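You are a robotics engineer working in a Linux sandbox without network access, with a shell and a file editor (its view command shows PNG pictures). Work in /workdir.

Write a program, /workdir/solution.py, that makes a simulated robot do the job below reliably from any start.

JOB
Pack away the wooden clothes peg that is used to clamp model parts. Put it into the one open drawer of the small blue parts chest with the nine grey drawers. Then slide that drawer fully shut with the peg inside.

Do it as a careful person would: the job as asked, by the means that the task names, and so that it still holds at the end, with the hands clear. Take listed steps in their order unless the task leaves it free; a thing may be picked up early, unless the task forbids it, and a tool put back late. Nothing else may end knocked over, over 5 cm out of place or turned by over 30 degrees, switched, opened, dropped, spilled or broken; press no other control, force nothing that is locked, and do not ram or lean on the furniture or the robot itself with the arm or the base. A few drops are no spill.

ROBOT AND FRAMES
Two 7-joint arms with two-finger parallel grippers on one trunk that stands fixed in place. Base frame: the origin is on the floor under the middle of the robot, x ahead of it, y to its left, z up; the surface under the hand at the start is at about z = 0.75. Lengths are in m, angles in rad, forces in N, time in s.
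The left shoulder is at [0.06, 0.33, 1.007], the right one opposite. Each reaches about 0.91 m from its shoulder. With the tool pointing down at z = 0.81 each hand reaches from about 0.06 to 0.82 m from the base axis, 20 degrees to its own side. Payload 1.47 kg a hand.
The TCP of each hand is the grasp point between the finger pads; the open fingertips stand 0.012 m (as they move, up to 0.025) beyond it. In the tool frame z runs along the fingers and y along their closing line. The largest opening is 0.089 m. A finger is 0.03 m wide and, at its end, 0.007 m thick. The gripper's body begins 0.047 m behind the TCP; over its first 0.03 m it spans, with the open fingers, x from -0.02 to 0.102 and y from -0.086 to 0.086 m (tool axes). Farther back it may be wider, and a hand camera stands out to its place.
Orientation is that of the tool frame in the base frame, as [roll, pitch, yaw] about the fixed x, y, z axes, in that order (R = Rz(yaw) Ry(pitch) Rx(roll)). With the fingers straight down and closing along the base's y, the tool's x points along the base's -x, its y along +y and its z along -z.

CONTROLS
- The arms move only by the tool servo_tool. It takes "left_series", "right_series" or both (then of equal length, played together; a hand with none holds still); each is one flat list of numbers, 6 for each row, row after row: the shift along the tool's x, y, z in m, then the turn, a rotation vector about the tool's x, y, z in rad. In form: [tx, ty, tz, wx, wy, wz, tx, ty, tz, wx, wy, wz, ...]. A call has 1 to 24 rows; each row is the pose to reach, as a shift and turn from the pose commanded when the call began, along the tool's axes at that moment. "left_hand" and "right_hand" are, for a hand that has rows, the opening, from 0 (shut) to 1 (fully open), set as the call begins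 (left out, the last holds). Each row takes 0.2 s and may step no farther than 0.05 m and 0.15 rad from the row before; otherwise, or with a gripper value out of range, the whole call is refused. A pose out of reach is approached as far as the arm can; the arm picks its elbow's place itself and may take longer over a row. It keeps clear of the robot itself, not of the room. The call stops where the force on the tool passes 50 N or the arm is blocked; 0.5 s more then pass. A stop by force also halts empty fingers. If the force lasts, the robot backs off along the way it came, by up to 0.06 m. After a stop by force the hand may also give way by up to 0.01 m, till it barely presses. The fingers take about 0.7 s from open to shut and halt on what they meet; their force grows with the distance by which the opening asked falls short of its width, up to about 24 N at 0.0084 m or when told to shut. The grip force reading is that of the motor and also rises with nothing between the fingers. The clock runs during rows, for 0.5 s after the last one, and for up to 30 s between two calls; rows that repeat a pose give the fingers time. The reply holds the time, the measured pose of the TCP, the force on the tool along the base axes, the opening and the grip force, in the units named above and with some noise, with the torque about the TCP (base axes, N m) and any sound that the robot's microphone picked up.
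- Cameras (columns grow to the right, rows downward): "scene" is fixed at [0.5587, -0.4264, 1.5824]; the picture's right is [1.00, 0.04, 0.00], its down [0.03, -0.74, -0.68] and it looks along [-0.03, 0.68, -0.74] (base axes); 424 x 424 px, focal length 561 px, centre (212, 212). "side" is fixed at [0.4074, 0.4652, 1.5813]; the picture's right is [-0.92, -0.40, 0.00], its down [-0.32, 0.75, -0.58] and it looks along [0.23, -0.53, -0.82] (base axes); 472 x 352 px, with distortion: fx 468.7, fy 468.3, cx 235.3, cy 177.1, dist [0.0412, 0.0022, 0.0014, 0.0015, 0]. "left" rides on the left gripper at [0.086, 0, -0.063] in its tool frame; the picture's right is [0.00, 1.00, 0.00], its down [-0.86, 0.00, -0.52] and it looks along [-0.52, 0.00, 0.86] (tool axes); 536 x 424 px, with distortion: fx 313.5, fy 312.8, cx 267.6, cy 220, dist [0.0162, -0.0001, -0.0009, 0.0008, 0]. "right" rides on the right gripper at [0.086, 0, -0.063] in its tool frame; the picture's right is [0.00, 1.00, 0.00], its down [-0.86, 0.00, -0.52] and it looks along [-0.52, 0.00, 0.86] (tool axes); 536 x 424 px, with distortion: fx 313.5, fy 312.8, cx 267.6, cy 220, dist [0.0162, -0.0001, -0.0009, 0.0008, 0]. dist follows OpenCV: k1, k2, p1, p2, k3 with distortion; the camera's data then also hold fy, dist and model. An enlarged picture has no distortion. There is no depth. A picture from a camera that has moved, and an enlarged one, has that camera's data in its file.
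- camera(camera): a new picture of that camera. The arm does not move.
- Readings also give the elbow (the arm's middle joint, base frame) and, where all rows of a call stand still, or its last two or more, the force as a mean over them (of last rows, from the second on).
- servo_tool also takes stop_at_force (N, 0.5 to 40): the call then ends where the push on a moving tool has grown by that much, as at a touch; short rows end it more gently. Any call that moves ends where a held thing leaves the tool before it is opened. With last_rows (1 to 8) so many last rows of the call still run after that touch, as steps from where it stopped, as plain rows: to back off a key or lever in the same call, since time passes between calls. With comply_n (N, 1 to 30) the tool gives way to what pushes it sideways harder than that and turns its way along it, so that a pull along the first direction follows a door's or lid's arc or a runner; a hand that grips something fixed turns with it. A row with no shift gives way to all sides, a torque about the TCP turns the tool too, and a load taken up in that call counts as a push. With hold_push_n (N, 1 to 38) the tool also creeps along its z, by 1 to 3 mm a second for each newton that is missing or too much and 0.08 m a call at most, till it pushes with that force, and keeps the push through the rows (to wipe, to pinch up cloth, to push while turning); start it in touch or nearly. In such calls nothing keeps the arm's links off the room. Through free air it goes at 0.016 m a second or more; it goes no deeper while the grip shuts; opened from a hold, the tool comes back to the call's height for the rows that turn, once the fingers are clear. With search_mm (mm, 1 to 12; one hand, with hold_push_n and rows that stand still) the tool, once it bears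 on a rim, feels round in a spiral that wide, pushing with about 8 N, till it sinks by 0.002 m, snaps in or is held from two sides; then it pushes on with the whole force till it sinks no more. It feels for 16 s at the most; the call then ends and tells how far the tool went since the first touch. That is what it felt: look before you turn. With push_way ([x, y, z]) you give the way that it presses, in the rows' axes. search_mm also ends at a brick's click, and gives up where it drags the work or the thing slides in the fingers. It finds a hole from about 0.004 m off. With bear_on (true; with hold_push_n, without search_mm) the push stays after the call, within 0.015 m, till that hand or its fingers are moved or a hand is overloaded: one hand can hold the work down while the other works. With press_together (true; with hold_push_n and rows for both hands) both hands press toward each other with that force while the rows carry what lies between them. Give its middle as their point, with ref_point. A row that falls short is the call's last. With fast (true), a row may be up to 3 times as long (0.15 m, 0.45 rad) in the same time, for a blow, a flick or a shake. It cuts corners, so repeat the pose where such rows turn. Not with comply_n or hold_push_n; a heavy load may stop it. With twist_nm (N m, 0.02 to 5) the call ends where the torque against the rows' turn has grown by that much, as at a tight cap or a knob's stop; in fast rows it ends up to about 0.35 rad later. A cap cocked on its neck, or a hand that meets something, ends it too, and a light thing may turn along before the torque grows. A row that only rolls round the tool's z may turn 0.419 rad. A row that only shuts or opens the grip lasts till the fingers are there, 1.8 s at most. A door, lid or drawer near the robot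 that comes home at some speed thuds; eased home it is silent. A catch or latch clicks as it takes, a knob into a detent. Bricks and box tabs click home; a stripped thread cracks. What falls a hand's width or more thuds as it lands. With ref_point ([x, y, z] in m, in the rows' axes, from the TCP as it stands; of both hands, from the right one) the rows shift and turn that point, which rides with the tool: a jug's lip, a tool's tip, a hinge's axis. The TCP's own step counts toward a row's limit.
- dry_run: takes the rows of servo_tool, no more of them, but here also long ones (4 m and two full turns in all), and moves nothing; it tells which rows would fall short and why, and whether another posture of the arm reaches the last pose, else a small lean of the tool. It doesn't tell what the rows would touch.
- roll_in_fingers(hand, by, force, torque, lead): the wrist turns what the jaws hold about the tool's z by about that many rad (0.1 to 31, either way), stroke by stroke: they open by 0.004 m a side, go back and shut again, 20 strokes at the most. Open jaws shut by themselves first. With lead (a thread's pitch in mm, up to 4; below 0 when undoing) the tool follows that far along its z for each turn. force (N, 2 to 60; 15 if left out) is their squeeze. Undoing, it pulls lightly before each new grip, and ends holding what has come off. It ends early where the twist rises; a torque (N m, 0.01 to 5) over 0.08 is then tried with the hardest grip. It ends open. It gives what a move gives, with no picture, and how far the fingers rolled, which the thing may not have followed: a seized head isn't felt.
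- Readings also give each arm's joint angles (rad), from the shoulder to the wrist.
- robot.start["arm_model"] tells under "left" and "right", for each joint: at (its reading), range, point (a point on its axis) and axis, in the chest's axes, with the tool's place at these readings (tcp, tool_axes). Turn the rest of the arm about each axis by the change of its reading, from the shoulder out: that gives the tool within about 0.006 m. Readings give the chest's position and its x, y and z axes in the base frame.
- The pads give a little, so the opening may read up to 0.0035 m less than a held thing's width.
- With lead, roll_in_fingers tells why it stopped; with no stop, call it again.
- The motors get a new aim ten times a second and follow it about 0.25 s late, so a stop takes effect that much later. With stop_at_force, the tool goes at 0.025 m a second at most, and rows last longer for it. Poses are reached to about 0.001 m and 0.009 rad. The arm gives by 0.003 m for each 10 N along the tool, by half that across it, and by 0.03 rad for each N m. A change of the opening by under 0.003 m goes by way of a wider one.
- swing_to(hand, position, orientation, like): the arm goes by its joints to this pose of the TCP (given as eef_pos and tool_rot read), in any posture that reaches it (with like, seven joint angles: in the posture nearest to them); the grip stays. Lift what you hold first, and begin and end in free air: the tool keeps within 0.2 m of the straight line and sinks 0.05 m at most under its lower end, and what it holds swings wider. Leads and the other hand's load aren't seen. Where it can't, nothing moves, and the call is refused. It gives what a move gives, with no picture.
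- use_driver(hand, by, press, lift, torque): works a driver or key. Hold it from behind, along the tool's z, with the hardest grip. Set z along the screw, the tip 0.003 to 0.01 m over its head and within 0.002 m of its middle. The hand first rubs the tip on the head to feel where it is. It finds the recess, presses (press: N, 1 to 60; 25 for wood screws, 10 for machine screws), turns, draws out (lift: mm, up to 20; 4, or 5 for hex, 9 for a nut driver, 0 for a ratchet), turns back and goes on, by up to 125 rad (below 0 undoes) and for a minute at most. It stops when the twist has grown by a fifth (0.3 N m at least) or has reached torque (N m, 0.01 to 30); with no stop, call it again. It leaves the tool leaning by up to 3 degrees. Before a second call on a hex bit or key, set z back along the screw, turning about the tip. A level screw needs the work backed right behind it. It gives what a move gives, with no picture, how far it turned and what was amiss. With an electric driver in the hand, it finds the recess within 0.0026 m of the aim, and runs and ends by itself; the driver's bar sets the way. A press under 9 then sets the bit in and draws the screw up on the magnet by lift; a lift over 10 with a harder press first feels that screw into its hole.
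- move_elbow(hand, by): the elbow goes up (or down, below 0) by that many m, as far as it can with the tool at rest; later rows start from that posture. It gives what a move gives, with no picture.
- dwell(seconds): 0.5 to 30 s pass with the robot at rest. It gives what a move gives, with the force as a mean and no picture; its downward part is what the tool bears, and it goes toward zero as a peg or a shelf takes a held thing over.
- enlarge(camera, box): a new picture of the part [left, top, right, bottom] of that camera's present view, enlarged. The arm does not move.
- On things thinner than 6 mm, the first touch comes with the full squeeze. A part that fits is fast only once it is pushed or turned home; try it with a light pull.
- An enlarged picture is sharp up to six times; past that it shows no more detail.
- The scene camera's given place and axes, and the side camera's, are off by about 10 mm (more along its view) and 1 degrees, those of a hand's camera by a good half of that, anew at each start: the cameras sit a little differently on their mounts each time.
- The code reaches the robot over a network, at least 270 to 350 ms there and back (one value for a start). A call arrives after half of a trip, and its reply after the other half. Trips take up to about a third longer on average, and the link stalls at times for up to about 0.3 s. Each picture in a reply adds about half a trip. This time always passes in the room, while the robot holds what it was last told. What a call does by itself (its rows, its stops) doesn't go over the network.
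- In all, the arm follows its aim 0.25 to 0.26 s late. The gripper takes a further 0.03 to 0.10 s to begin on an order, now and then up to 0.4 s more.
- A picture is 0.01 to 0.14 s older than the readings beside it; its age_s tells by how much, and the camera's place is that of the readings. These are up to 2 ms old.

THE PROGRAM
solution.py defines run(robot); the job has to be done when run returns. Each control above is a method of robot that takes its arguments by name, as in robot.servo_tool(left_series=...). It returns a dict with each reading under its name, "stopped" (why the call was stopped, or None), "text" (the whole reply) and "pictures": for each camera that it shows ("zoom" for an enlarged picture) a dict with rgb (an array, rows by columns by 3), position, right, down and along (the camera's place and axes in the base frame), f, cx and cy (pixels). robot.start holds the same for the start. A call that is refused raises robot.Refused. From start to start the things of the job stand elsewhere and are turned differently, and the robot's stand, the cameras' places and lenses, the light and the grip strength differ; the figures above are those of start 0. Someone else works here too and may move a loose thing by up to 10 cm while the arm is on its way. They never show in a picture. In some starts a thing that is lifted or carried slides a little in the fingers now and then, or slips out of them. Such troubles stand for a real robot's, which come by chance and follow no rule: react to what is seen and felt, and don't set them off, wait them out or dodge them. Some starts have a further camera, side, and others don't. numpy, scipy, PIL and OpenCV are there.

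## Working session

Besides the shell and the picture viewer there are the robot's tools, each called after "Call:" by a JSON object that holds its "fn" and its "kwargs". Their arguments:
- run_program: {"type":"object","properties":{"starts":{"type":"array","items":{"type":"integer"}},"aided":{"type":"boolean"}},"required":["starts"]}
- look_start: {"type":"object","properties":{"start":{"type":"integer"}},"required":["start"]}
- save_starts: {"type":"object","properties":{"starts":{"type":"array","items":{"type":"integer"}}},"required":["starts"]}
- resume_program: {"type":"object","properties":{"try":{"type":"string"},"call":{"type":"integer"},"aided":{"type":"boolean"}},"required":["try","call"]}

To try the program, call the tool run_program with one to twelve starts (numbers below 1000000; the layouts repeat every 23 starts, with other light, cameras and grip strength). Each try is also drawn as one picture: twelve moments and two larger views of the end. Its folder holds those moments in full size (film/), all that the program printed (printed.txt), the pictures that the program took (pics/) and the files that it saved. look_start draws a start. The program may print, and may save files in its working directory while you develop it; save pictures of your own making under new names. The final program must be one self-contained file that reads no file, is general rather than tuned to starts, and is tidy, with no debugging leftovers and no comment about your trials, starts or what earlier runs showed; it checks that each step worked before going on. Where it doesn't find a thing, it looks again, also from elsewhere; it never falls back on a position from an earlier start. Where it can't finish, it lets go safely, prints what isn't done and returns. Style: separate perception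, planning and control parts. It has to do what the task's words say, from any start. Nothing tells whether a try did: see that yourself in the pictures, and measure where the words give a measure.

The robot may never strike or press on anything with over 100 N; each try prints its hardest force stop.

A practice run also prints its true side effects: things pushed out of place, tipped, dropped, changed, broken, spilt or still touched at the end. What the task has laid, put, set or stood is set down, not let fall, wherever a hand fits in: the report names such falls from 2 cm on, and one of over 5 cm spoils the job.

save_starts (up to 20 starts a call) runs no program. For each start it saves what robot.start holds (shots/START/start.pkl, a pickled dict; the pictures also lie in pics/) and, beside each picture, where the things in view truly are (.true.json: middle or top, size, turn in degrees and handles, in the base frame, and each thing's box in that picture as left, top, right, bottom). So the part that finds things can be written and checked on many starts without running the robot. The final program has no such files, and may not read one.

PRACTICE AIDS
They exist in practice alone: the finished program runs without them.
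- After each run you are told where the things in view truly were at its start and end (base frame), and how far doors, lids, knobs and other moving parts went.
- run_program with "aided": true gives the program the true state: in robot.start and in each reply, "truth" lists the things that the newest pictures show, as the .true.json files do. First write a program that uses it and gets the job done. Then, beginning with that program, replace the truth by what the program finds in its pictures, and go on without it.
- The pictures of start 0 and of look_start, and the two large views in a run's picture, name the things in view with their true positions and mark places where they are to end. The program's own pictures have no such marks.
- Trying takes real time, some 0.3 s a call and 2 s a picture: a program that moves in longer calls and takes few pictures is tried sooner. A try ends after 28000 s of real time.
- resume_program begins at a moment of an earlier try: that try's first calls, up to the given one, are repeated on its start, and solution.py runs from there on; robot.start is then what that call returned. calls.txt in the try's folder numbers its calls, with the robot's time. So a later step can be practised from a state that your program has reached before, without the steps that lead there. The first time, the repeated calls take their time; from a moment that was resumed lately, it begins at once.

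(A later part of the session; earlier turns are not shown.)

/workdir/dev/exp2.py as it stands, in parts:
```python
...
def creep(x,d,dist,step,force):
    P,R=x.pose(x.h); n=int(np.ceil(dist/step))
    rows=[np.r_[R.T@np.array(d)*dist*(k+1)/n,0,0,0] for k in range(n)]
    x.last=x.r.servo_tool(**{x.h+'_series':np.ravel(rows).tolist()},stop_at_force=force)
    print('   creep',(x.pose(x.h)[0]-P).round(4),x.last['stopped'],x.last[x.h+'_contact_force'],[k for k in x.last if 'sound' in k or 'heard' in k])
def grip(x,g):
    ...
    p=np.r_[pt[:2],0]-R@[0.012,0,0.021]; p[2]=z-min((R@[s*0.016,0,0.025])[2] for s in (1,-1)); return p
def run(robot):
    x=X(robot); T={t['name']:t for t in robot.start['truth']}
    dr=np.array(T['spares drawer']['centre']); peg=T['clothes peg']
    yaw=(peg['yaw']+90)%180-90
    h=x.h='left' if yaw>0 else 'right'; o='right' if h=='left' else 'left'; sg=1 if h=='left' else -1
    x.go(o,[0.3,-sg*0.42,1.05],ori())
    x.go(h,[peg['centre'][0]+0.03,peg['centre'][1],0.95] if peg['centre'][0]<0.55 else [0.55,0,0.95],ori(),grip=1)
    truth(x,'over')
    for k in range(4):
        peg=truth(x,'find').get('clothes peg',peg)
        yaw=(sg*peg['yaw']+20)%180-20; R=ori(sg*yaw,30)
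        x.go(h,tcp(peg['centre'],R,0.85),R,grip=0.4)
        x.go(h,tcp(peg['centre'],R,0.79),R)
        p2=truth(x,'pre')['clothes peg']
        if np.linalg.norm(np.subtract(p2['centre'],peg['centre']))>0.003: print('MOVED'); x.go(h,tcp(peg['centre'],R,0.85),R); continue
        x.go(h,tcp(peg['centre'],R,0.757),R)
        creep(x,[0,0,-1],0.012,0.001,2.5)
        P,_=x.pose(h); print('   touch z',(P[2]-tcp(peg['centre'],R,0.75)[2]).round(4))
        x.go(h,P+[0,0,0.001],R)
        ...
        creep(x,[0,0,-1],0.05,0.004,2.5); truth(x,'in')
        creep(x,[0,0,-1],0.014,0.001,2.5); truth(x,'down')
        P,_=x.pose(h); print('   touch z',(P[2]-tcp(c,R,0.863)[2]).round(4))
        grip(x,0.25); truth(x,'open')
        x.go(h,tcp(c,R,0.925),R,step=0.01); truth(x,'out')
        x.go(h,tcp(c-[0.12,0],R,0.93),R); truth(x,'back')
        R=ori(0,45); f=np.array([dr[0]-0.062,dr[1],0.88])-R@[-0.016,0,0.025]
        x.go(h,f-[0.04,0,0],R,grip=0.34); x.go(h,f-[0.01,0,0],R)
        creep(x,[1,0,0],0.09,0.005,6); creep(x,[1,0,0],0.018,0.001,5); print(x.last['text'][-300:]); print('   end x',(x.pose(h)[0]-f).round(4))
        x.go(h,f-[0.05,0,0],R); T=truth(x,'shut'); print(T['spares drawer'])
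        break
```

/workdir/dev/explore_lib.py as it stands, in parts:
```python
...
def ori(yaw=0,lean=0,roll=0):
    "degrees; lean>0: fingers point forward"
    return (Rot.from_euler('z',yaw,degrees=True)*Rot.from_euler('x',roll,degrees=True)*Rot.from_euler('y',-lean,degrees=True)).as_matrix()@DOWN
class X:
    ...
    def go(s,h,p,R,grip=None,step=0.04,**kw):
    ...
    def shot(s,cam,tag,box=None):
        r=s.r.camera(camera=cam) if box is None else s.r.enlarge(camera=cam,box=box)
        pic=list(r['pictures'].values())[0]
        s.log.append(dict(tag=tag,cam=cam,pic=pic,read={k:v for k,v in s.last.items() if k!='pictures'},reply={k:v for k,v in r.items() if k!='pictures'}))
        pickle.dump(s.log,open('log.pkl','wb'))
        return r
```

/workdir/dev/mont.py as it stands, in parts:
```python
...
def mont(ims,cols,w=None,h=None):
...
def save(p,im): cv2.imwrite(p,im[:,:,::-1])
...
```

```bash
cd /workdir; cut -c1-170 runs/006_start7/printed.txt | head -12; echo; cut -c1-200 runs/006_start13/printed.txt | head -20;  cat > dev/t.py <<'E'
import sys; sys.path.insert(0,'dev')
from geo import *; from mont import *
L=pickle.load(open('runs/006_start7/log.pkl','rb'))
print([l['tag'] for l in L])
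save('dev/a.png',mont([lab(l['pic']['rgb'],l['tag']) for l in L[-12:]],4,470,372))
E
python3 dev/t.py
```

```text
    over t 5.1 [0.501, 0.062, 0.755] -106.0 0 in tool [ 0.0282 -0.0019  0.1946] w 0.0888 0.0
    find t 5.1 [0.501, 0.062, 0.755] -106.0 0 in tool [ 0.0282 -0.0019  0.1946] w 0.0888 0.0
    pre t 11.0 [0.501, 0.062, 0.755] -106.0 0 in tool [0.0333 0.     0.0563] w 0.036 0.1
   creep [ 0.0002 -0.0002 -0.0057] stopped in row 8 (left hand): the force on the tool changed by as much as was asked; the commanded pose now lies on the row's line, as 
   touch z 0.0009
    gripped t 18.8 [0.534, 0.104, 0.755] -111.0 0 in tool [-0.03   -0.0197  0.0479] w 0.0001 23.3
    lifted t 21.7 [0.534, 0.104, 0.755] -111.0 0 in tool [ 0.0248 -0.0195  0.1411] w 0.0001 22.6
    find t 21.7 [0.534, 0.104, 0.755] -111.0 0 in tool [ 0.0248 -0.0195  0.1411] w 0.0001 22.6
    pre t 25.8 [0.534, 0.104, 0.755] -111.0 0 in tool [ 0.0332 -0.0005  0.0567] w 0.036 0.0
   creep [-0.0002 -0.0007 -0.0085] stopped in row 11 (left hand): the force on the tool changed by as much as was asked; the commanded pose now lies on the row's line, as
   touch z -0.001
    gripped t 34.1 [0.535, 0.103, 0.755] -111.0 0 in tool [ 0.0127 -0.0004  0.0213] w 0.0124 27.8

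    over t 5.4 [0.447, -0.022, 0.755] -65.0 0 in tool [ 0.0304 -0.0007  0.194 ] w 0.0889 0.1
    find t 5.4 [0.447, -0.022, 0.755] -65.0 0 in tool [ 0.0304 -0.0007  0.194 ] w 0.0889 0.1
    pre t 11.5 [0.447, -0.022, 0.755] -65.0 0 in tool [0.0327 0.0012 0.0558] w 0.0357 0.0
   creep [-0.0001  0.0001 -0.0072] stopped in row 12 (right hand): the force on the tool changed by as much as was asked; the commanded pose now lies on the row's line, as far along as the tool got [-
   touch z -0.0011
    gripped t 20.6 [0.448, -0.022, 0.755] -66.0 0 in tool [0.0115 0.0001 0.0219] w 0.0128 27.7
    lifted t 23.6 [0.446, -0.023, 0.864] -65.0 1 in tool [0.0113 0.0002 0.0221] w 0.0128 27.9
    staged t 27.2 [0.557, 0.012, 0.931] 0.0 1 in tool [0.0128 0.0001 0.0218] w 0.0119 28.0
right go [0.755 0.013 0.95 ] err [-0.0085 -0.0013 -0.0025] stopped in row 11 (right hand): the held thing left the tool; the commanded pose is now the measured one [0.679, 0.798, -0.265, 1.143, -0.096
    above t 32.4 [0.723, -0.002, 0.755] 14.0 0 in tool [ 0.1257 -0.0167  0.1532] w 0.0 23.1
    find t 35.2 [0.723, -0.002, 0.755] 14.0 0 in tool [-0.0451 -0.0141  0.2563] w 0.0 23.0
    pre t 39.6 [0.723, -0.002, 0.755] 14.0 0 in tool [0.0297 0.0004 0.0566] w 0.0359 0.1
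   creep [ 0.0013  0.0013 -0.0066] stopped in row 11 (right hand): the force on the tool changed by as much as was asked; the commanded pose now lies on the row's line, as far along as the tool got [1
   touch z -0.0006
    gripped t 48.7 [0.722, -0.001, 0.755] 14.0 0 in tool [0.0147 0.0004 0.0202] w 0.0121 27.7
    lifted t 51.7 [0.721, -0.002, 0.864] 14.0 0 in tool [0.0145 0.0001 0.0204] w 0.0121 28.2
    staged t 54.9 [0.552, 0.011, 0.93] 0.0 2 in tool [ 0.0144 -0.0001  0.0203] w 0.0121 28.1
    above t 60.5 [0.752, 0.014, 0.924] 0.0 2 in tool [0.0155 0.0004 0.0203] w 0.0121 28.5
   creep [ 0.0003  0.0013 -0.0185] stopped in row 7 (right hand): the force on the tool changed by as much as was asked; the commanded pose now lies on the row's line, as far along as the tool got [-0
    in t 63.2 [0.752, 0.015, 0.905] 0.0 3 in tool [0.016  0.0001 0.0206] w 0.0121 28.3
['over', 'find', 'pre', 'gripped', 'lifted', 'find', 'pre', 'gripped', 'lifted', 'staged', 'above', 'in', 'down', 'open', 'out', 'back', 'shut']
```

View /workdir/dev/a.png

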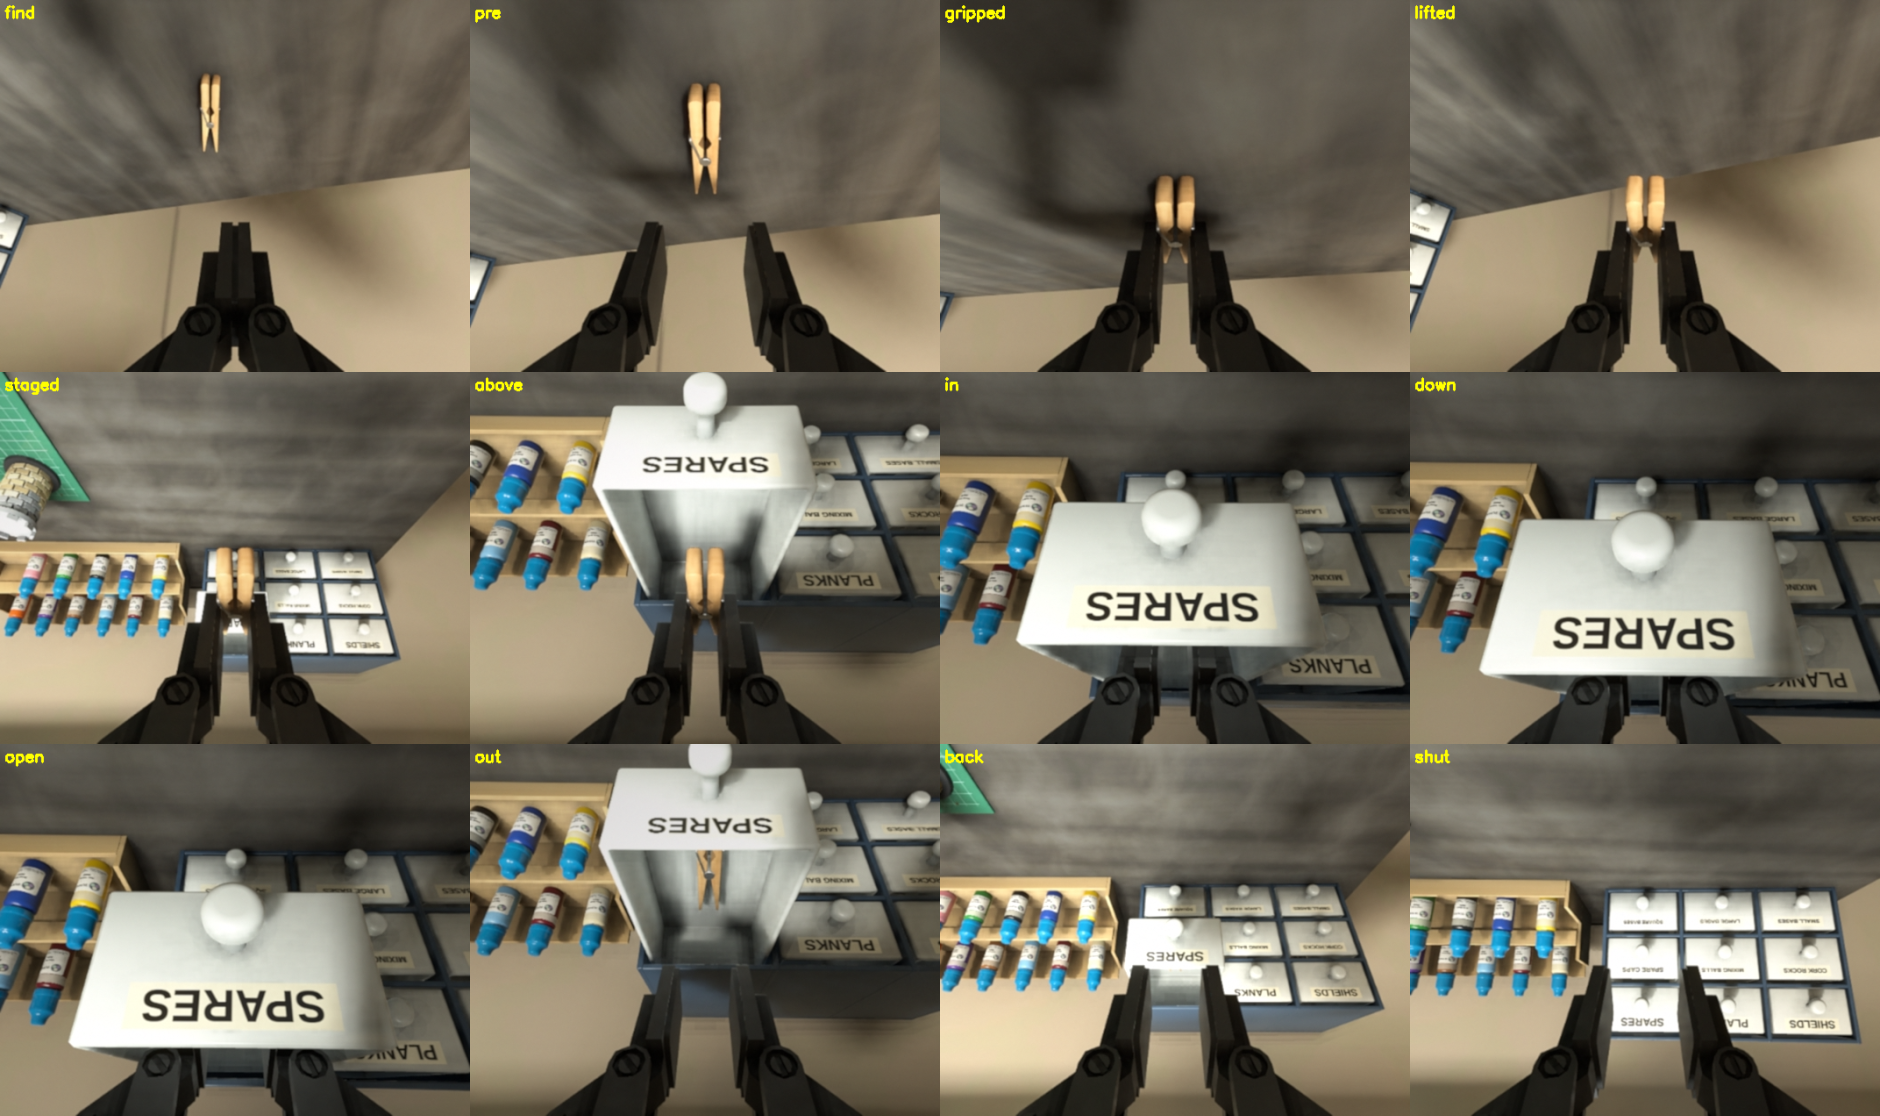

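```bash
cd /workdir; cat > dev/patch.py <<'E'
s=open('dev/exp2.py').read()
s=s.replace("""    x.go(h,[peg['centre'][0]+0.03""","""    CAM=np.array([[0,-0.856,-0.517],[1,0,0],[0,-0.517,0.856]])
    tgt=np.array([dr[0]+0.028,dr[1]+0.082,0.83])
    for i,(az,dep,dist,tw) in enumerate([(8,48,0.46,0),(20,32,0.36,25),(0,15,0.30,0),(-15,35,0.38,-25)]):
        az=az*sg+(0 if sg>0 else 25); a,d=np.radians([az,dep]); al=np.array([np.cos(a)*np.cos(d),np.sin(a)*np.cos(d),-np.sin(d)])
        R=Rot.from_rotvec(-al*np.radians(tw*sg+(0 if sg>0 else -25))).as_matrix()@ori(az,59-dep)
        x.go(h,tgt-al*dist-R@[0.086,0,-0.063],R); x.shot(h,'survey%d'%i); print('   sv',x.last[h+'_eef_pos'],x.last[h+'_joint angles'],x.last['clock'])
    x.go(h,[peg['centre'][0]+0.03""")
s=s.replace("creep(x,[1,0,0],0.09,0.005,6); creep(x,[1,0,0],0.018,0.001,5); print(x.last['text'][-300:]);","creep(x,[1,0,0],0.085,0.005,3); x.shot(h,'nearly'); creep(x,[1,0,0],0.018,0.001,2);")
s=s.replace("x.last['stopped'],x.last[x.h+'_contact_force']","(x.last['stopped'] or '')[:18],x.last[x.h+'_contact_force']")
s=s.replace("        yaw=(sg*peg","        if peg['centre'][0]>dr[0]-0.11 or peg['centre'][2]>0.8: print('HARD'); return\n        yaw=(sg*peg")
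open('dev/exp3.py','w').write(s)
E
python3 dev/patch.py; cat dev/explore_lib.py dev/exp3.py > solution.py; sed -i "s/^        print(h,'go'.*/        if s.last['stopped'] or np.abs(p1-p).max()>0.004: print(h,'go',np.round(p,3),'err',np.round(p1-p,4),s.last['stopped'],s.last[h+'_joint angles'],s.last['clock'])/; s/^def run(robot):/def run(robot):\n    import io,contextlib\n    with open('out.txt','w') as f, contextlib.redirect_stdout(f): run2(robot)\ndef run2(robot):/" solution.py
```

```text
(no output)
```

Call:
{"fn": "run_program", "kwargs": {"starts": [2,5,6,8,11,14,16,19], "aided": true}}

```text
start 2: the program ran to its end; ended at 79 s after 44 calls; force stops 0; side effects: none; picture: runs/007_start2/film.png
truly, at the start (base frame, m): clothes peg middle [0.307, 0.1, 0.755], turned -50.0 degrees; spares drawer middle [0.821, -0.037, 0.873], slid to 0.09 (shut 0.0, open 0.09)
truly, at the end (base frame, m): clothes peg middle [0.893, -0.035, 0.868], turned 0.0 degrees; spares drawer middle [0.911, -0.037, 0.873], slid to -0.0 (shut 0.0, open 0.09); bottle cap middle [0.863, -0.147, 0.814], turned -74.0 degrees; model tower middle [0.705, -0.245, 0.788], turned -90.0 degrees; sun yellow paint bottle middle [0.863, -0.147, 0.79], turned -74.0 degrees; spare caps drawer middle [0.911, -0.037, 0.821], slid to 0.0 (shut 0.0, open 0.09); planks drawer middle [0.911, 0.045, 0.873], slid to 0.0 (shut 0.0, open 0.09); bottle cap middle [0.863, -0.194, 0.814], turned -71.0 degrees; mixing balls drawer middle [0.911, 0.045, 0.821], slid to 0.0 (shut 0.0, open 0.09); square bases drawer middle [0.911, -0.037, 0.769], slid to 0.0 (shut 0.0, open 0.09); model altar middle [0.615, -0.26, 0.766], turned -118.0 degrees; deep blue paint bottle middle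 [0.863, -0.194, 0.79], turned -71.0 degrees; small parts chest middle [0.916, 0.045, 0.83], turned -90.0 degrees; bottle cap middle [0.923, -0.146, 0.854], turned -82.0 degrees; large bases drawer middle [0.911, 0.045, 0.769], slid to 0.0 (shut 0.0, open 0.09); bone white paint bottle middle [0.923, -0.146, 0.83], turned -82.0 degrees
truly, parts that move: spares drawer slides from 0 (shut) to 90 (open) mm: 90 at the start, -0 to 90 on the way, -0 at the end; planks drawer slides from 0 (shut) to 90 (open) mm: 0 at the start, 0 to 0 on the way, 0 at the end; shields drawer slides from 0 (shut) to 90 (open) mm: 0 at the start, 0 to 0 on the way, 0 at the end; spare caps drawer slides from 0 (shut) to 90 (open) mm: 0 at the start, 0 to 0 on the way, 0 at the end; mixing balls drawer slides from 0 (shut) to 90 (open) mm: 0 at the start, 0 to 0 on the way, 0 at the end; cork rocks drawer slides from 0 (shut) to 90 (open) mm: 0 at the start, 0 to 0 on the way, 0 at the end; square bases drawer slides from 0 (shut) to 90 (open) mm: 0 at the start, 0 to 0 on the way, 0 at the end; large bases drawer slides from 0 (shut) to 90 (open) mm: 0 at the start, 0 to 0 on the way, 0 at the end

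start 5: the program ran to its end; ended at 74 s after 44 calls; force stops 0; side effects: none; picture: runs/007_start5/film.png
truly, at the start (base frame, m): clothes peg middle [0.282, 0.085, 0.755], turned -135.0 degrees; spares drawer middle [0.771, 0.063, 0.873], slid to 0.09 (shut 0.0, open 0.09); masking tape middle [0.786, -0.183, 1.222], turned -94.0 degrees; masking tape middle [0.786, -0.183, 1.247], turned -94.0 degrees; masking tape middle [0.786, -0.183, 1.272], turned -95.0 degrees; spray can middle [0.766, 0.259, 1.299], turned -102.0 degrees
truly, at the end (base frame, m): clothes peg middle [0.846, 0.063, 0.868], turned -179.0 degrees; spares drawer middle [0.862, 0.063, 0.873], slid to -0.0 (shut 0.0, open 0.09); bottle cap middle [0.813, -0.047, 0.814], turned -74.0 degrees; model tower middle [0.655, -0.145, 0.788], turned -90.0 degrees; sun yellow paint bottle middle [0.813, -0.047, 0.79], turned -74.0 degrees; spare caps drawer middle [0.862, 0.063, 0.821], slid to 0.0 (shut 0.0, open 0.09); planks drawer middle [0.861, 0.145, 0.873], slid to 0.0 (shut 0.0, open 0.09); bottle cap middle [0.813, -0.094, 0.814], turned -71.0 degrees; mixing balls drawer middle [0.861, 0.145, 0.821], slid to 0.0 (shut 0.0, open 0.09); square bases drawer middle [0.862, 0.063, 0.769], slid to 0.0 (shut 0.0, open 0.09); model altar middle [0.565, -0.16, 0.766], turned -118.0 degrees; deep blue paint bottle middle [0.813, -0.094, 0.79], turned -71.0 degrees; bottle cap middle [0.873, -0.046, 0.854], turned -82.0 degrees; small parts chest middle [0.867, 0.145, 0.83], turned -90.0 degrees; large bases drawer middle [0.861, 0.145, 0.769], slid to 0.0 (shut 0.0, open 0.09); bone white paint bottle middle [0.873, -0.046, 0.83], turned -82.0 degrees
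truly, parts that move: spares drawer slides from 0 (shut) to 90 (open) mm: 90 at the start, -0 to 90 on the way, -0 at the end; planks drawer slides from 0 (shut) to 90 (open) mm: 0 at the start, 0 to 0 on the way, 0 at the end; shields drawer slides from 0 (shut) to 90 (open) mm: 0 at the start, 0 to 0 on the way, 0 at the end; spare caps drawer slides from 0 (shut) to 90 (open) mm: 0 at the start, 0 to 0 on the way, 0 at the end; mixing balls drawer slides from 0 (shut) to 90 (open) mm: 0 at the start, 0 to 0 on the way, 0 at the end; cork rocks drawer slides from 0 (shut) to 90 (open) mm: 0 at the start, 0 to 0 on the way, 0 at the end; square bases drawer slides from 0 (shut) to 90 (open) mm: 0 at the start, 0 to 0 on the way, 0 at the end; large bases drawer slides from 0 (shut) to 90 (open) mm: 0 at the start, 0 to 0 on the way, 0 at the end

start 6: the program ran to its end; ended at 75 s after 44 calls; force stops 0; side effects: none; picture: runs/007_start6/film.png
truly, at the start (base frame, m): clothes peg middle [0.283, -0.092, 0.755], turned 119.0 degrees; spares drawer middle [0.771, 0.013, 0.873], slid to 0.09 (shut 0.0, open 0.09); spray can middle [0.766, 0.209, 1.299], turned -102.0 degrees; masking tape middle [0.786, -0.233, 1.222], turned -94.0 degrees; masking tape middle [0.786, -0.233, 1.247], turned -94.0 degrees; masking tape middle [0.786, -0.233, 1.272], turned -95.0 degrees; lid middle [0.766, 0.209, 1.383], turned -102.0 degrees; kitchen roll middle [0.786, 0.068, 1.325], turned -80.0 degrees
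truly, at the end (base frame, m): clothes peg middle [0.847, 0.013, 0.868], turned -180.0 degrees; spares drawer middle [0.861, 0.013, 0.873], slid to -0.0 (shut 0.0, open 0.09); bottle cap middle [0.813, -0.097, 0.814], turned -74.0 degrees; model tower middle [0.655, -0.195, 0.788], turned -90.0 degrees; sun yellow paint bottle middle [0.813, -0.097, 0.79], turned -74.0 degrees; spare caps drawer middle [0.861, 0.013, 0.821], slid to 0.0 (shut 0.0, open 0.09); planks drawer middle [0.861, 0.095, 0.873], slid to 0.0 (shut 0.0, open 0.09); bottle cap middle [0.813, -0.144, 0.814], turned -71.0 degrees; mixing balls drawer middle [0.861, 0.095, 0.821], slid to 0.0 (shut 0.0, open 0.09); square bases drawer middle [0.861, 0.013, 0.769], slid to 0.0 (shut 0.0, open 0.09); model altar middle [0.565, -0.21, 0.766], turned -118.0 degrees; deep blue paint bottle middle [0.813, -0.144, 0.79], turned -71.0 degrees; small parts chest middle [0.866, 0.095, 0.83], turned -90.0 degrees; bottle cap middle [0.873, -0.096, 0.854], turned -82.0 degrees; large bases drawer middle [0.861, 0.095, 0.769], slid to 0.0 (shut 0.0, open 0.09); bone white paint bottle middle [0.873, -0.096, 0.83], turned -82.0 degrees
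truly, parts that move: spares drawer slides from 0 (shut) to 90 (open) mm: 90 at the start, -0 to 90 on the way, -0 at the end; planks drawer slides from 0 (shut) to 90 (open) mm: 0 at the start, 0 to 0 on the way, 0 at the end; shields drawer slides from 0 (shut) to 90 (open) mm: 0 at the start, 0 to 0 on the way, 0 at the end; spare caps drawer slides from 0 (shut) to 90 (open) mm: 0 at the start, 0 to 0 on the way, 0 at the end; mixing balls drawer slides from 0 (shut) to 90 (open) mm: 0 at the start, 0 to 0 on the way, 0 at the end; cork rocks drawer slides from 0 (shut) to 90 (open) mm: 0 at the start, 0 to 0 on the way, 0 at the end; square bases drawer slides from 0 (shut) to 90 (open) mm: 0 at the start, 0 to 0 on the way, 0 at the end; large bases drawer slides from 0 (shut) to 90 (open) mm: 0 at the start, 0 to 0 on the way, 0 at the end

start 8: the program ran to its end; ended at 75 s after 44 calls; force stops 0; side effects: none; picture: runs/007_start8/film.png
truly, at the start (base frame, m): clothes peg middle [0.479, 0.08, 0.755], turned -93.0 degrees; spares drawer middle [0.771, 0.013, 0.873], slid to 0.09 (shut 0.0, open 0.09); model altar middle [0.565, -0.21, 0.766], turned -118.0 degrees; spray can middle [0.766, 0.209, 1.299], turned -102.0 degrees
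truly, at the end (base frame, m): clothes peg middle [0.846, 0.013, 0.868], turned 180.0 degrees; spares drawer middle [0.861, 0.013, 0.873], slid to -0.0 (shut 0.0, open 0.09); bottle cap middle [0.813, -0.096, 0.814], turned -74.0 degrees; model tower middle [0.655, -0.195, 0.788], turned -90.0 degrees; sun yellow paint bottle middle [0.813, -0.096, 0.79], turned -74.0 degrees; spare caps drawer middle [0.861, 0.013, 0.821], slid to 0.0 (shut 0.0, open 0.09); planks drawer middle [0.861, 0.095, 0.873], slid to 0.0 (shut 0.0, open 0.09); bottle cap middle [0.813, -0.144, 0.814], turned -71.0 degrees; mixing balls drawer middle [0.861, 0.095, 0.821], slid to 0.0 (shut 0.0, open 0.09); square bases drawer middle [0.861, 0.013, 0.769], slid to 0.0 (shut 0.0, open 0.09); model altar middle [0.565, -0.21, 0.766], turned -118.0 degrees; deep blue paint bottle middle [0.813, -0.144, 0.79], turned -71.0 degrees; bottle cap middle [0.873, -0.096, 0.854], turned -82.0 degrees; small parts chest middle [0.866, 0.095, 0.83], turned -90.0 degrees; large bases drawer middle [0.861, 0.095, 0.769], slid to 0.0 (shut 0.0, open 0.09); bone white paint bottle middle [0.873, -0.096, 0.83], turned -82.0 degrees
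truly, parts that move: spares drawer slides from 0 (shut) to 90 (open) mm: 90 at the start, -0 to 90 on the way, -0 at the end; planks drawer slides from 0 (shut) to 90 (open) mm: 0 at the start, 0 to 0 on the way, 0 at the end; shields drawer slides from 0 (shut) to 90 (open) mm: 0 at the start, 0 to 0 on the way, 0 at the end; mixing balls drawer slides from 0 (shut) to 90 (open) mm: 0 at the start, 0 to 0 on the way, 0 at the end; spare caps drawer slides from 0 (shut) to 90 (open) mm: 0 at the start, 0 to 0 on the way, 0 at the end; cork rocks drawer slides from 0 (shut) to 90 (open) mm: 0 at the start, 0 to 0 on the way, 0 at the end; square bases drawer slides from 0 (shut) to 90 (open) mm: 0 at the start, 0 to 0 on the way, 0 at the end; large bases drawer slides from 0 (shut) to 90 (open) mm: 0 at the start, 0 to 0 on the way, 0 at the end

start 11: the program ran to its end; ended at 77 s after 44 calls; force stops 0; side effects: none; picture: runs/007_start11/film.png
truly, at the start (base frame, m): clothes peg middle [0.363, 0.031, 0.755], turned -86.0 degrees; spares drawer middle [0.771, 0.013, 0.873], slid to 0.09 (shut 0.0, open 0.09); spray can middle [0.766, 0.209, 1.299], turned -102.0 degrees; masking tape middle [0.786, -0.233, 1.222], turned -94.0 degrees; masking tape middle [0.786, -0.233, 1.247], turned -94.0 degrees; masking tape middle [0.786, -0.233, 1.272], turned -95.0 degrees; kitchen roll middle [0.787, -0.064, 1.325], turned -77.0 degrees
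truly, at the end (base frame, m): clothes peg middle [0.845, 0.014, 0.868], turned 0.0 degrees; spares drawer middle [0.861, 0.013, 0.873], slid to -0.0 (shut 0.0, open 0.09); bottle cap middle [0.813, -0.097, 0.814], turned -74.0 degrees; mixing ball tin middle [0.832, 0.095, 0.819], turned -90.0 degrees; model tower middle [0.655, -0.195, 0.788], turned -90.0 degrees; sun yellow paint bottle middle [0.813, -0.097, 0.79], turned -74.0 degrees; spare caps drawer middle [0.861, 0.013, 0.821], slid to 0.0 (shut 0.0, open 0.09); planks drawer middle [0.861, 0.095, 0.873], slid to 0.0 (shut 0.0, open 0.09); bottle cap middle [0.813, -0.144, 0.814], turned -71.0 degrees; mixing balls drawer middle [0.861, 0.095, 0.821], slid to 0.0 (shut 0.0, open 0.09); square bases drawer middle [0.861, 0.013, 0.769], slid to 0.0 (shut 0.0, open 0.09); model altar middle [0.565, -0.21, 0.766], turned -118.0 degrees; deep blue paint bottle middle [0.813, -0.144, 0.79], turned -71.0 degrees; bottle cap middle [0.873, -0.096, 0.854], turned -82.0 degrees; small parts chest middle [0.866, 0.095, 0.83], turned -90.0 degrees; large bases drawer middle [0.861, 0.095, 0.769], slid to 0.0 (shut 0.0, open 0.09)
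truly, parts that move: spares drawer slides from 0 (shut) to 90 (open) mm: 90 at the start, -0 to 90 on the way, -0 at the end; planks drawer slides from 0 (shut) to 90 (open) mm: 0 at the start, 0 to 0 on the way, 0 at the end; shields drawer slides from 0 (shut) to 90 (open) mm: 0 at the start, 0 to 0 on the way, 0 at the end; spare caps drawer slides from 0 (shut) to 90 (open) mm: 0 at the start, 0 to 0 on the way, 0 at the end; mixing balls drawer slides from 0 (shut) to 90 (open) mm: 0 at the start, 0 to 0 on the way, 0 at the end; cork rocks drawer slides from 0 (shut) to 90 (open) mm: 0 at the start, 0 to 0 on the way, 0 at the end; square bases drawer slides from 0 (shut) to 90 (open) mm: 0 at the start, 0 to 0 on the way, 0 at the end; large bases drawer slides from 0 (shut) to 90 (open) mm: 0 at the start, 0 to 0 on the way, 0 at the end

start 14: the program ran to its end; ended at 97 s after 60 calls; force stops 0; side effects: none; picture: runs/007_start14/film.png
truly, at the start (base frame, m): clothes peg middle [0.394, -0.072, 0.755], turned 38.0 degrees; spares drawer middle [0.771, 0.063, 0.873], slid to 0.09 (shut 0.0, open 0.09); masking tape middle [0.786, -0.183, 1.222], turned -94.0 degrees; masking tape middle [0.786, -0.183, 1.247], turned -94.0 degrees; spray can middle [0.766, 0.259, 1.299], turned -102.0 degrees; model altar middle [0.565, -0.16, 0.766], turned -118.0 degrees; model barrel middle [0.528, -0.262, 0.77], turned -90.0 degrees
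truly, at the end (base frame, m): clothes peg middle [0.846, 0.063, 0.868], turned 0.0 degrees; spares drawer middle [0.862, 0.063, 0.873], slid to -0.0 (shut 0.0, open 0.09); bottle cap middle [0.813, -0.046, 0.814], turned -74.0 degrees; model tower middle [0.655, -0.145, 0.788], turned -90.0 degrees; sun yellow paint bottle middle [0.813, -0.046, 0.79], turned -74.0 degrees; spare caps drawer middle [0.862, 0.063, 0.821], slid to 0.0 (shut 0.0, open 0.09); planks drawer middle [0.861, 0.145, 0.873], slid to 0.0 (shut 0.0, open 0.09); bottle cap middle [0.813, -0.094, 0.814], turned -71.0 degrees; mixing balls drawer middle [0.861, 0.145, 0.821], slid to 0.0 (shut 0.0, open 0.09); square bases drawer middle [0.862, 0.063, 0.769], slid to 0.0 (shut 0.0, open 0.09); model altar middle [0.565, -0.16, 0.766], turned -118.0 degrees; deep blue paint bottle middle [0.813, -0.094, 0.79], turned -71.0 degrees; small parts chest middle [0.866, 0.145, 0.83], turned -90.0 degrees; bottle cap middle [0.873, -0.046, 0.854], turned -82.0 degrees; large bases drawer middle [0.861, 0.145, 0.769], slid to 0.0 (shut 0.0, open 0.09); bone white paint bottle middle [0.873, -0.046, 0.83], turned -82.0 degrees
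truly, parts that move: spares drawer slides from 0 (shut) to 90 (open) mm: 90 at the start, -0 to 90 on the way, -0 at the end; planks drawer slides from 0 (shut) to 90 (open) mm: 0 at the start, 0 to 0 on the way, 0 at the end; shields drawer slides from 0 (shut) to 90 (open) mm: 0 at the start, 0 to 0 on the way, 0 at the end; spare caps drawer slides from 0 (shut) to 90 (open) mm: 0 at the start, 0 to 0 on the way, 0 at the end; mixing balls drawer slides from 0 (shut) to 90 (open) mm: 0 at the start, 0 to 0 on the way, 0 at the end; cork rocks drawer slides from 0 (shut) to 90 (open) mm: 0 at the start, 0 to 0 on the way, 0 at the end; square bases drawer slides from 0 (shut) to 90 (open) mm: 0 at the start, 0 to 0 on the way, 0 at the end; large bases drawer slides from 0 (shut) to 90 (open) mm: 0 at the start, 0 to 0 on the way, 0 at the end

start 16: the program ran to its end; ended at 77 s after 44 calls; force stops 0; side effects: none; picture: runs/007_start16/film.png
truly, at the start (base frame, m): clothes peg middle [0.439, -0.094, 0.755], turned -55.0 degrees; spares drawer middle [0.771, 0.013, 0.873], slid to 0.09 (shut 0.0, open 0.09); spray can middle [0.766, 0.209, 1.299], turned -102.0 degrees; masking tape middle [0.786, -0.233, 1.222], turned -94.0 degrees; masking tape middle [0.786, -0.233, 1.247], turned -94.0 degrees
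truly, at the end (base frame, m): clothes peg middle [0.847, 0.015, 0.868], turned 0.0 degrees; spares drawer middle [0.861, 0.013, 0.873], slid to 0.0002 (shut 0.0, open 0.09); bottle cap middle [0.813, -0.097, 0.814], turned -74.0 degrees; mixing ball tin middle [0.832, 0.095, 0.819], turned -90.0 degrees; model tower middle [0.655, -0.195, 0.788], turned -90.0 degrees; sun yellow paint bottle middle [0.813, -0.097, 0.79], turned -74.0 degrees; spare caps drawer middle [0.861, 0.013, 0.821], slid to 0.0 (shut 0.0, open 0.09); planks drawer middle [0.861, 0.095, 0.873], slid to 0.0 (shut 0.0, open 0.09); bottle cap middle [0.813, -0.144, 0.814], turned -71.0 degrees; mixing balls drawer middle [0.861, 0.095, 0.821], slid to 0.0 (shut 0.0, open 0.09); square bases drawer middle [0.861, 0.013, 0.769], slid to 0.0 (shut 0.0, open 0.09); deep blue paint bottle middle [0.813, -0.144, 0.79], turned -71.0 degrees; model altar middle [0.565, -0.21, 0.766], turned -118.0 degrees; small parts chest middle [0.866, 0.095, 0.83], turned -90.0 degrees; bottle cap middle [0.873, -0.096, 0.854], turned -82.0 degrees; large bases drawer middle [0.861, 0.095, 0.769], slid to 0.0 (shut 0.0, open 0.09)
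truly, parts that move: spares drawer slides from 0 (shut) to 90 (open) mm: 90 at the start, 0.2 to 90 on the way, 0.2 at the end; planks drawer slides from 0 (shut) to 90 (open) mm: 0 at the start, 0 to 0 on the way, 0 at the end; shields drawer slides from 0 (shut) to 90 (open) mm: 0 at the start, 0 to 0 on the way, 0 at the end; spare caps drawer slides from 0 (shut) to 90 (open) mm: 0 at the start, 0 to 0 on the way, 0 at the end; mixing balls drawer slides from 0 (shut) to 90 (open) mm: 0 at the start, 0 to 0 on the way, 0 at the end; cork rocks drawer slides from 0 (shut) to 90 (open) mm: 0 at the start, 0 to 0 on the way, 0 at the end; square bases drawer slides from 0 (shut) to 90 (open) mm: 0 at the start, 0 to 0 on the way, 0 at the end; large bases drawer slides from 0 (shut) to 90 (open) mm: 0 at the start, 0 to 0 on the way, 0 at the end

start 19: the program ran to its end; ended at 77 s after 44 calls; force stops 0; side effects: none; picture: runs/007_start19/film.png
truly, at the start (base frame, m): clothes peg middle [0.306, 0.07, 0.755], turned -139.0 degrees; spares drawer middle [0.771, 0.013, 0.873], slid to 0.09 (shut 0.0, open 0.09); masking tape middle [0.786, -0.233, 1.222], turned -94.0 degrees; spray can middle [0.766, 0.209, 1.299], turned -102.0 degrees; masking tape middle [0.786, -0.233, 1.247], turned -94.0 degrees; masking tape middle [0.786, -0.233, 1.272], turned -95.0 degrees; kitchen roll middle [0.787, -0.064, 1.325], turned -77.0 degrees
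truly, at the end (base frame, m): clothes peg middle [0.847, 0.013, 0.868], turned 180.0 degrees; spares drawer middle [0.861, 0.013, 0.873], slid to -0.0 (shut 0.0, open 0.09); bottle cap middle [0.813, -0.097, 0.814], turned -74.0 degrees; model tower middle [0.655, -0.195, 0.788], turned -90.0 degrees; sun yellow paint bottle middle [0.813, -0.097, 0.79], turned -74.0 degrees; spare caps drawer middle [0.861, 0.013, 0.821], slid to 0.0 (shut 0.0, open 0.09); planks drawer middle [0.861, 0.095, 0.873], slid to 0.0 (shut 0.0, open 0.09); bottle cap middle [0.813, -0.144, 0.814], turned -71.0 degrees; mixing balls drawer middle [0.861, 0.095, 0.821], slid to 0.0 (shut 0.0, open 0.09); square bases drawer middle [0.861, 0.013, 0.769], slid to 0.0 (shut 0.0, open 0.09); deep blue paint bottle middle [0.813, -0.144, 0.79], turned -71.0 degrees; model altar middle [0.565, -0.21, 0.766], turned -118.0 degrees; bottle cap middle [0.873, -0.096, 0.854], turned -82.0 degrees; small parts chest middle [0.866, 0.095, 0.83], turned -90.0 degrees; large bases drawer middle [0.861, 0.095, 0.769], slid to 0.0 (shut 0.0, open 0.09); bone white paint bottle middle [0.873, -0.096, 0.83], turned -82.0 degrees
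truly, parts that move: spares drawer slides from 0 (shut) to 90 (open) mm: 90 at the start, -0 to 90 on the way, -0 at the end; planks drawer slides from 0 (shut) to 90 (open) mm: 0 at the start, 0 to 0 on the way, 0 at the end; shields drawer slides from 0 (shut) to 90 (open) mm: 0 at the start, 0 to 0 on the way, 0 at the end; spare caps drawer slides from 0 (shut) to 90 (open) mm: 0 at the start, 0 to 0 on the way, 0 at the end; mixing balls drawer slides from 0 (shut) to 90 (open) mm: 0 at the start, 0 to 0 on the way, 0 at the end; cork rocks drawer slides from 0 (shut) to 90 (open) mm: 0 at the start, 0 to 0 on the way, 0 at the end; square bases drawer slides from 0 (shut) to 90 (open) mm: 0 at the start, 0 to 0 on the way, 0 at the end; large bases drawer slides from 0 (shut) to 90 (open) mm: 0 at the start, 0 to 0 on the way, 0 at the end
```

```bash
cd /workdir; for s in 2 5 6 8 11 14 16 19; do echo "== $s"; grep -E "gripped|above|down|go |MOVED|end x" runs/007_start$s/out.txt | sed 's/in tool//' | cut -c1-130; done; grep sv runs/007_start{2,5,6}/out.txt | cut -c18-;  cat > dev/t.py <<'E'
import sys; sys.path.insert(0,'dev')
from geo import *; from mont import *
ims=[]
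for s in (2,5):
    L=pickle.load(open(f'runs/007_start{s}/log.pkl','rb'))
    ims+=[lab(l['pic']['rgb'],l['tag']) for l in L[:4]]
save('dev/a.png',mont(ims,4,400,316))
E
python3 dev/t.py
```

```text
== 2
    gripped t 33.1 [0.308, 0.1, 0.755] -50.0 0  [ 0.0127 -0.      0.0214] w 0.0118 28.2
    above t 46.0 [0.805, -0.036, 0.925] 0.0 1  [0.0127 0.0002 0.0213] w 0.0118 28.2
    down t 53.6 [0.804, -0.035, 0.868] 0.0 1  [ 0.0127 -0.0003  0.0212] w 0.0118 28.1
   end x [ 0.0915 -0.0003  0.0008]
== 5
    gripped t 31.2 [0.283, 0.085, 0.755] -135.0 0  [ 0.0119 -0.0003  0.0216] w 0.0125 22.7
    above t 43.2 [0.756, 0.063, 0.925] 180.0 0  [0.0121 0.0002 0.0216] w 0.0125 23.2
    down t 50.5 [0.755, 0.064, 0.868] -180.0 1  [0.0122 0.0004 0.021 ] w 0.0125 22.6
   end x [ 0.0924  0.001  -0.0004]
== 6
    gripped t 32.0 [0.283, -0.092, 0.755] 119.0 0  [ 0.0117 -0.0002  0.022 ] w 0.0124 28.0
    above t 43.9 [0.756, 0.013, 0.925] -180.0 0  [0.0113 0.0002 0.0218] w 0.0124 27.4
    down t 51.3 [0.756, 0.013, 0.868] -180.0 0  [ 0.0116 -0.0002  0.0217] w 0.0124 27.7
   end x [ 0.0923  0.0005 -0.0007]
== 8
    gripped t 32.2 [0.48, 0.08, 0.755] -93.0 0  [ 0.0117 -0.0005  0.022 ] w 0.0125 24.0
    above t 44.5 [0.757, 0.013, 0.925] 180.0 0  [0.0114 0.0003 0.0212] w 0.0125 24.0
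    down t 51.3 [0.756, 0.013, 0.868] 180.0 0  [ 0.0114 -0.0003  0.0219] w 0.0125 23.8
   end x [0.0919 0.0006 0.0002]
== 11
    gripped t 32.5 [0.363, 0.031, 0.755] -86.0 0  [ 0.0123 -0.0001  0.0213] w 0.0123 27.8
    above t 45.0 [0.755, 0.013, 0.925] 0.0 0  [ 0.0124 -0.0003  0.021 ] w 0.0123 27.6
    down t 52.5 [0.756, 0.014, 0.868] 0.0 0  [0.0119 0.     0.0216] w 0.0123 28.3
   end x [0.0918 0.0003 0.0013]
== 14
left go [ 0.424 -0.072  0.95 ] err [-0.0008 -0.0005 -0.0041] None [1.541, 0.361, -0.813, 1.763, 0.284, 1.147, -2.499] 17.8
MOVED
    gripped t 38.0 [0.432, -0.125, 0.755] 56.0 0  [0.0115 0.0003 0.0225] w 0.0124 28.1
left go [ 0.432 -0.126  0.89 ] err [-0.0001 -0.0003  0.0006] stopped in row 8 (left hand): the held thing left the tool; the comma
    gripped t 54.2 [0.428, -0.13, 0.755] 57.0 1  [0.0116 0.0004 0.0219] w 0.0125 27.3
    above t 65.8 [0.755, 0.063, 0.925] 0.0 0  [ 0.0127 -0.0004  0.0216] w 0.0122 27.3
    down t 73.3 [0.756, 0.063, 0.868] 0.0 0  [0.0128 0.0004 0.0218] w 0.0122 28.2
   end x [ 0.0924 -0.0029  0.0001]
== 16
    gripped t 32.4 [0.44, -0.094, 0.755] -55.0 0  [0.0118 0.     0.0218] w 0.0119 27.7
    above t 44.6 [0.756, 0.014, 0.926] 0.0 0  [0.0117 0.0001 0.0212] w 0.0119 28.1
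    down t 52.6 [0.757, 0.015, 0.868] 0.0 0  [0.0124 0.0003 0.0215] w 0.0119 27.5
   end x [0.0917 0.0002 0.0011]
== 19
    gripped t 32.5 [0.306, 0.07, 0.755] -139.0 0  [ 0.0119 -0.0006  0.0218] w 0.0125 28.0
    above t 44.5 [0.756, 0.013, 0.925] 180.0 0  [ 0.012  -0.0003  0.0218] w 0.0125 27.9
    down t 51.9 [0.757, 0.013, 0.868] 180.0 0  [0.0121 0.0001 0.0213] w 0.0125 28.3
   end x [ 0.0921 -0.0002 -0.0009]
ut.txt:   sv [0.6478, -0.0355, 1.1238] [0.833, 0.586, -0.773, 0.997, 0.642, 1.48, -2.878] 5.9
ut.txt:   sv [0.6457, -0.0042, 0.9904] [1.162, 0.379, -0.719, 1.864, 1.023, 0.396, -2.845] 8.9
ut.txt:   sv [0.689, -0.0485, 0.9185] [-0.258, 0.592, 0.716, 1.955, -0.016, -0.044, -3.063] 12.0
ut.txt:   sv [0.69, -0.0892, 1.0273] [-0.555, 0.82, 1.333, 1.452, -0.822, 1.059, -3.067] 15.1
ut.txt:   sv [0.5905, 0.1168, 1.1271] [0.902, 0.244, -0.581, 1.367, 0.045, 1.396, -2.662] 5.5
ut.txt:   sv [0.6022, 0.0903, 0.9992] [1.026, 0.096, -0.585, 2.056, -0.3, 0.508, -1.785] 8.4
ut.txt:   sv [0.6148, 0.1449, 0.9223] [1.147, 0.255, -0.918, 2.234, -1.051, 0.024, -1.775] 11.3
ut.txt:   sv [0.5919, 0.1842, 1.022] [1.358, -0.08, -1.0, 2.091, -0.51, 0.707, -3.058] 14.3
ut.txt:   sv [0.5993, 0.0163, 1.1238] [0.915, 0.436, -0.588, 1.169, 0.442, 1.354, -2.723] 5.7
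ut.txt:   sv [0.5935, 0.0447, 0.9917] [1.143, 0.267, -0.524, 1.988, 0.73, 0.225, -2.539] 8.6
ut.txt:   sv [0.6394, 0.0002, 0.9179] [-0.065, 0.485, 0.63, 2.066, 0.164, -0.134, -3.081] 11.5
ut.txt:   sv [0.6399, -0.0367, 1.0254] [-0.45, 0.55, 1.131, 1.618, -0.55, 0.892, -3.061] 14.4
```

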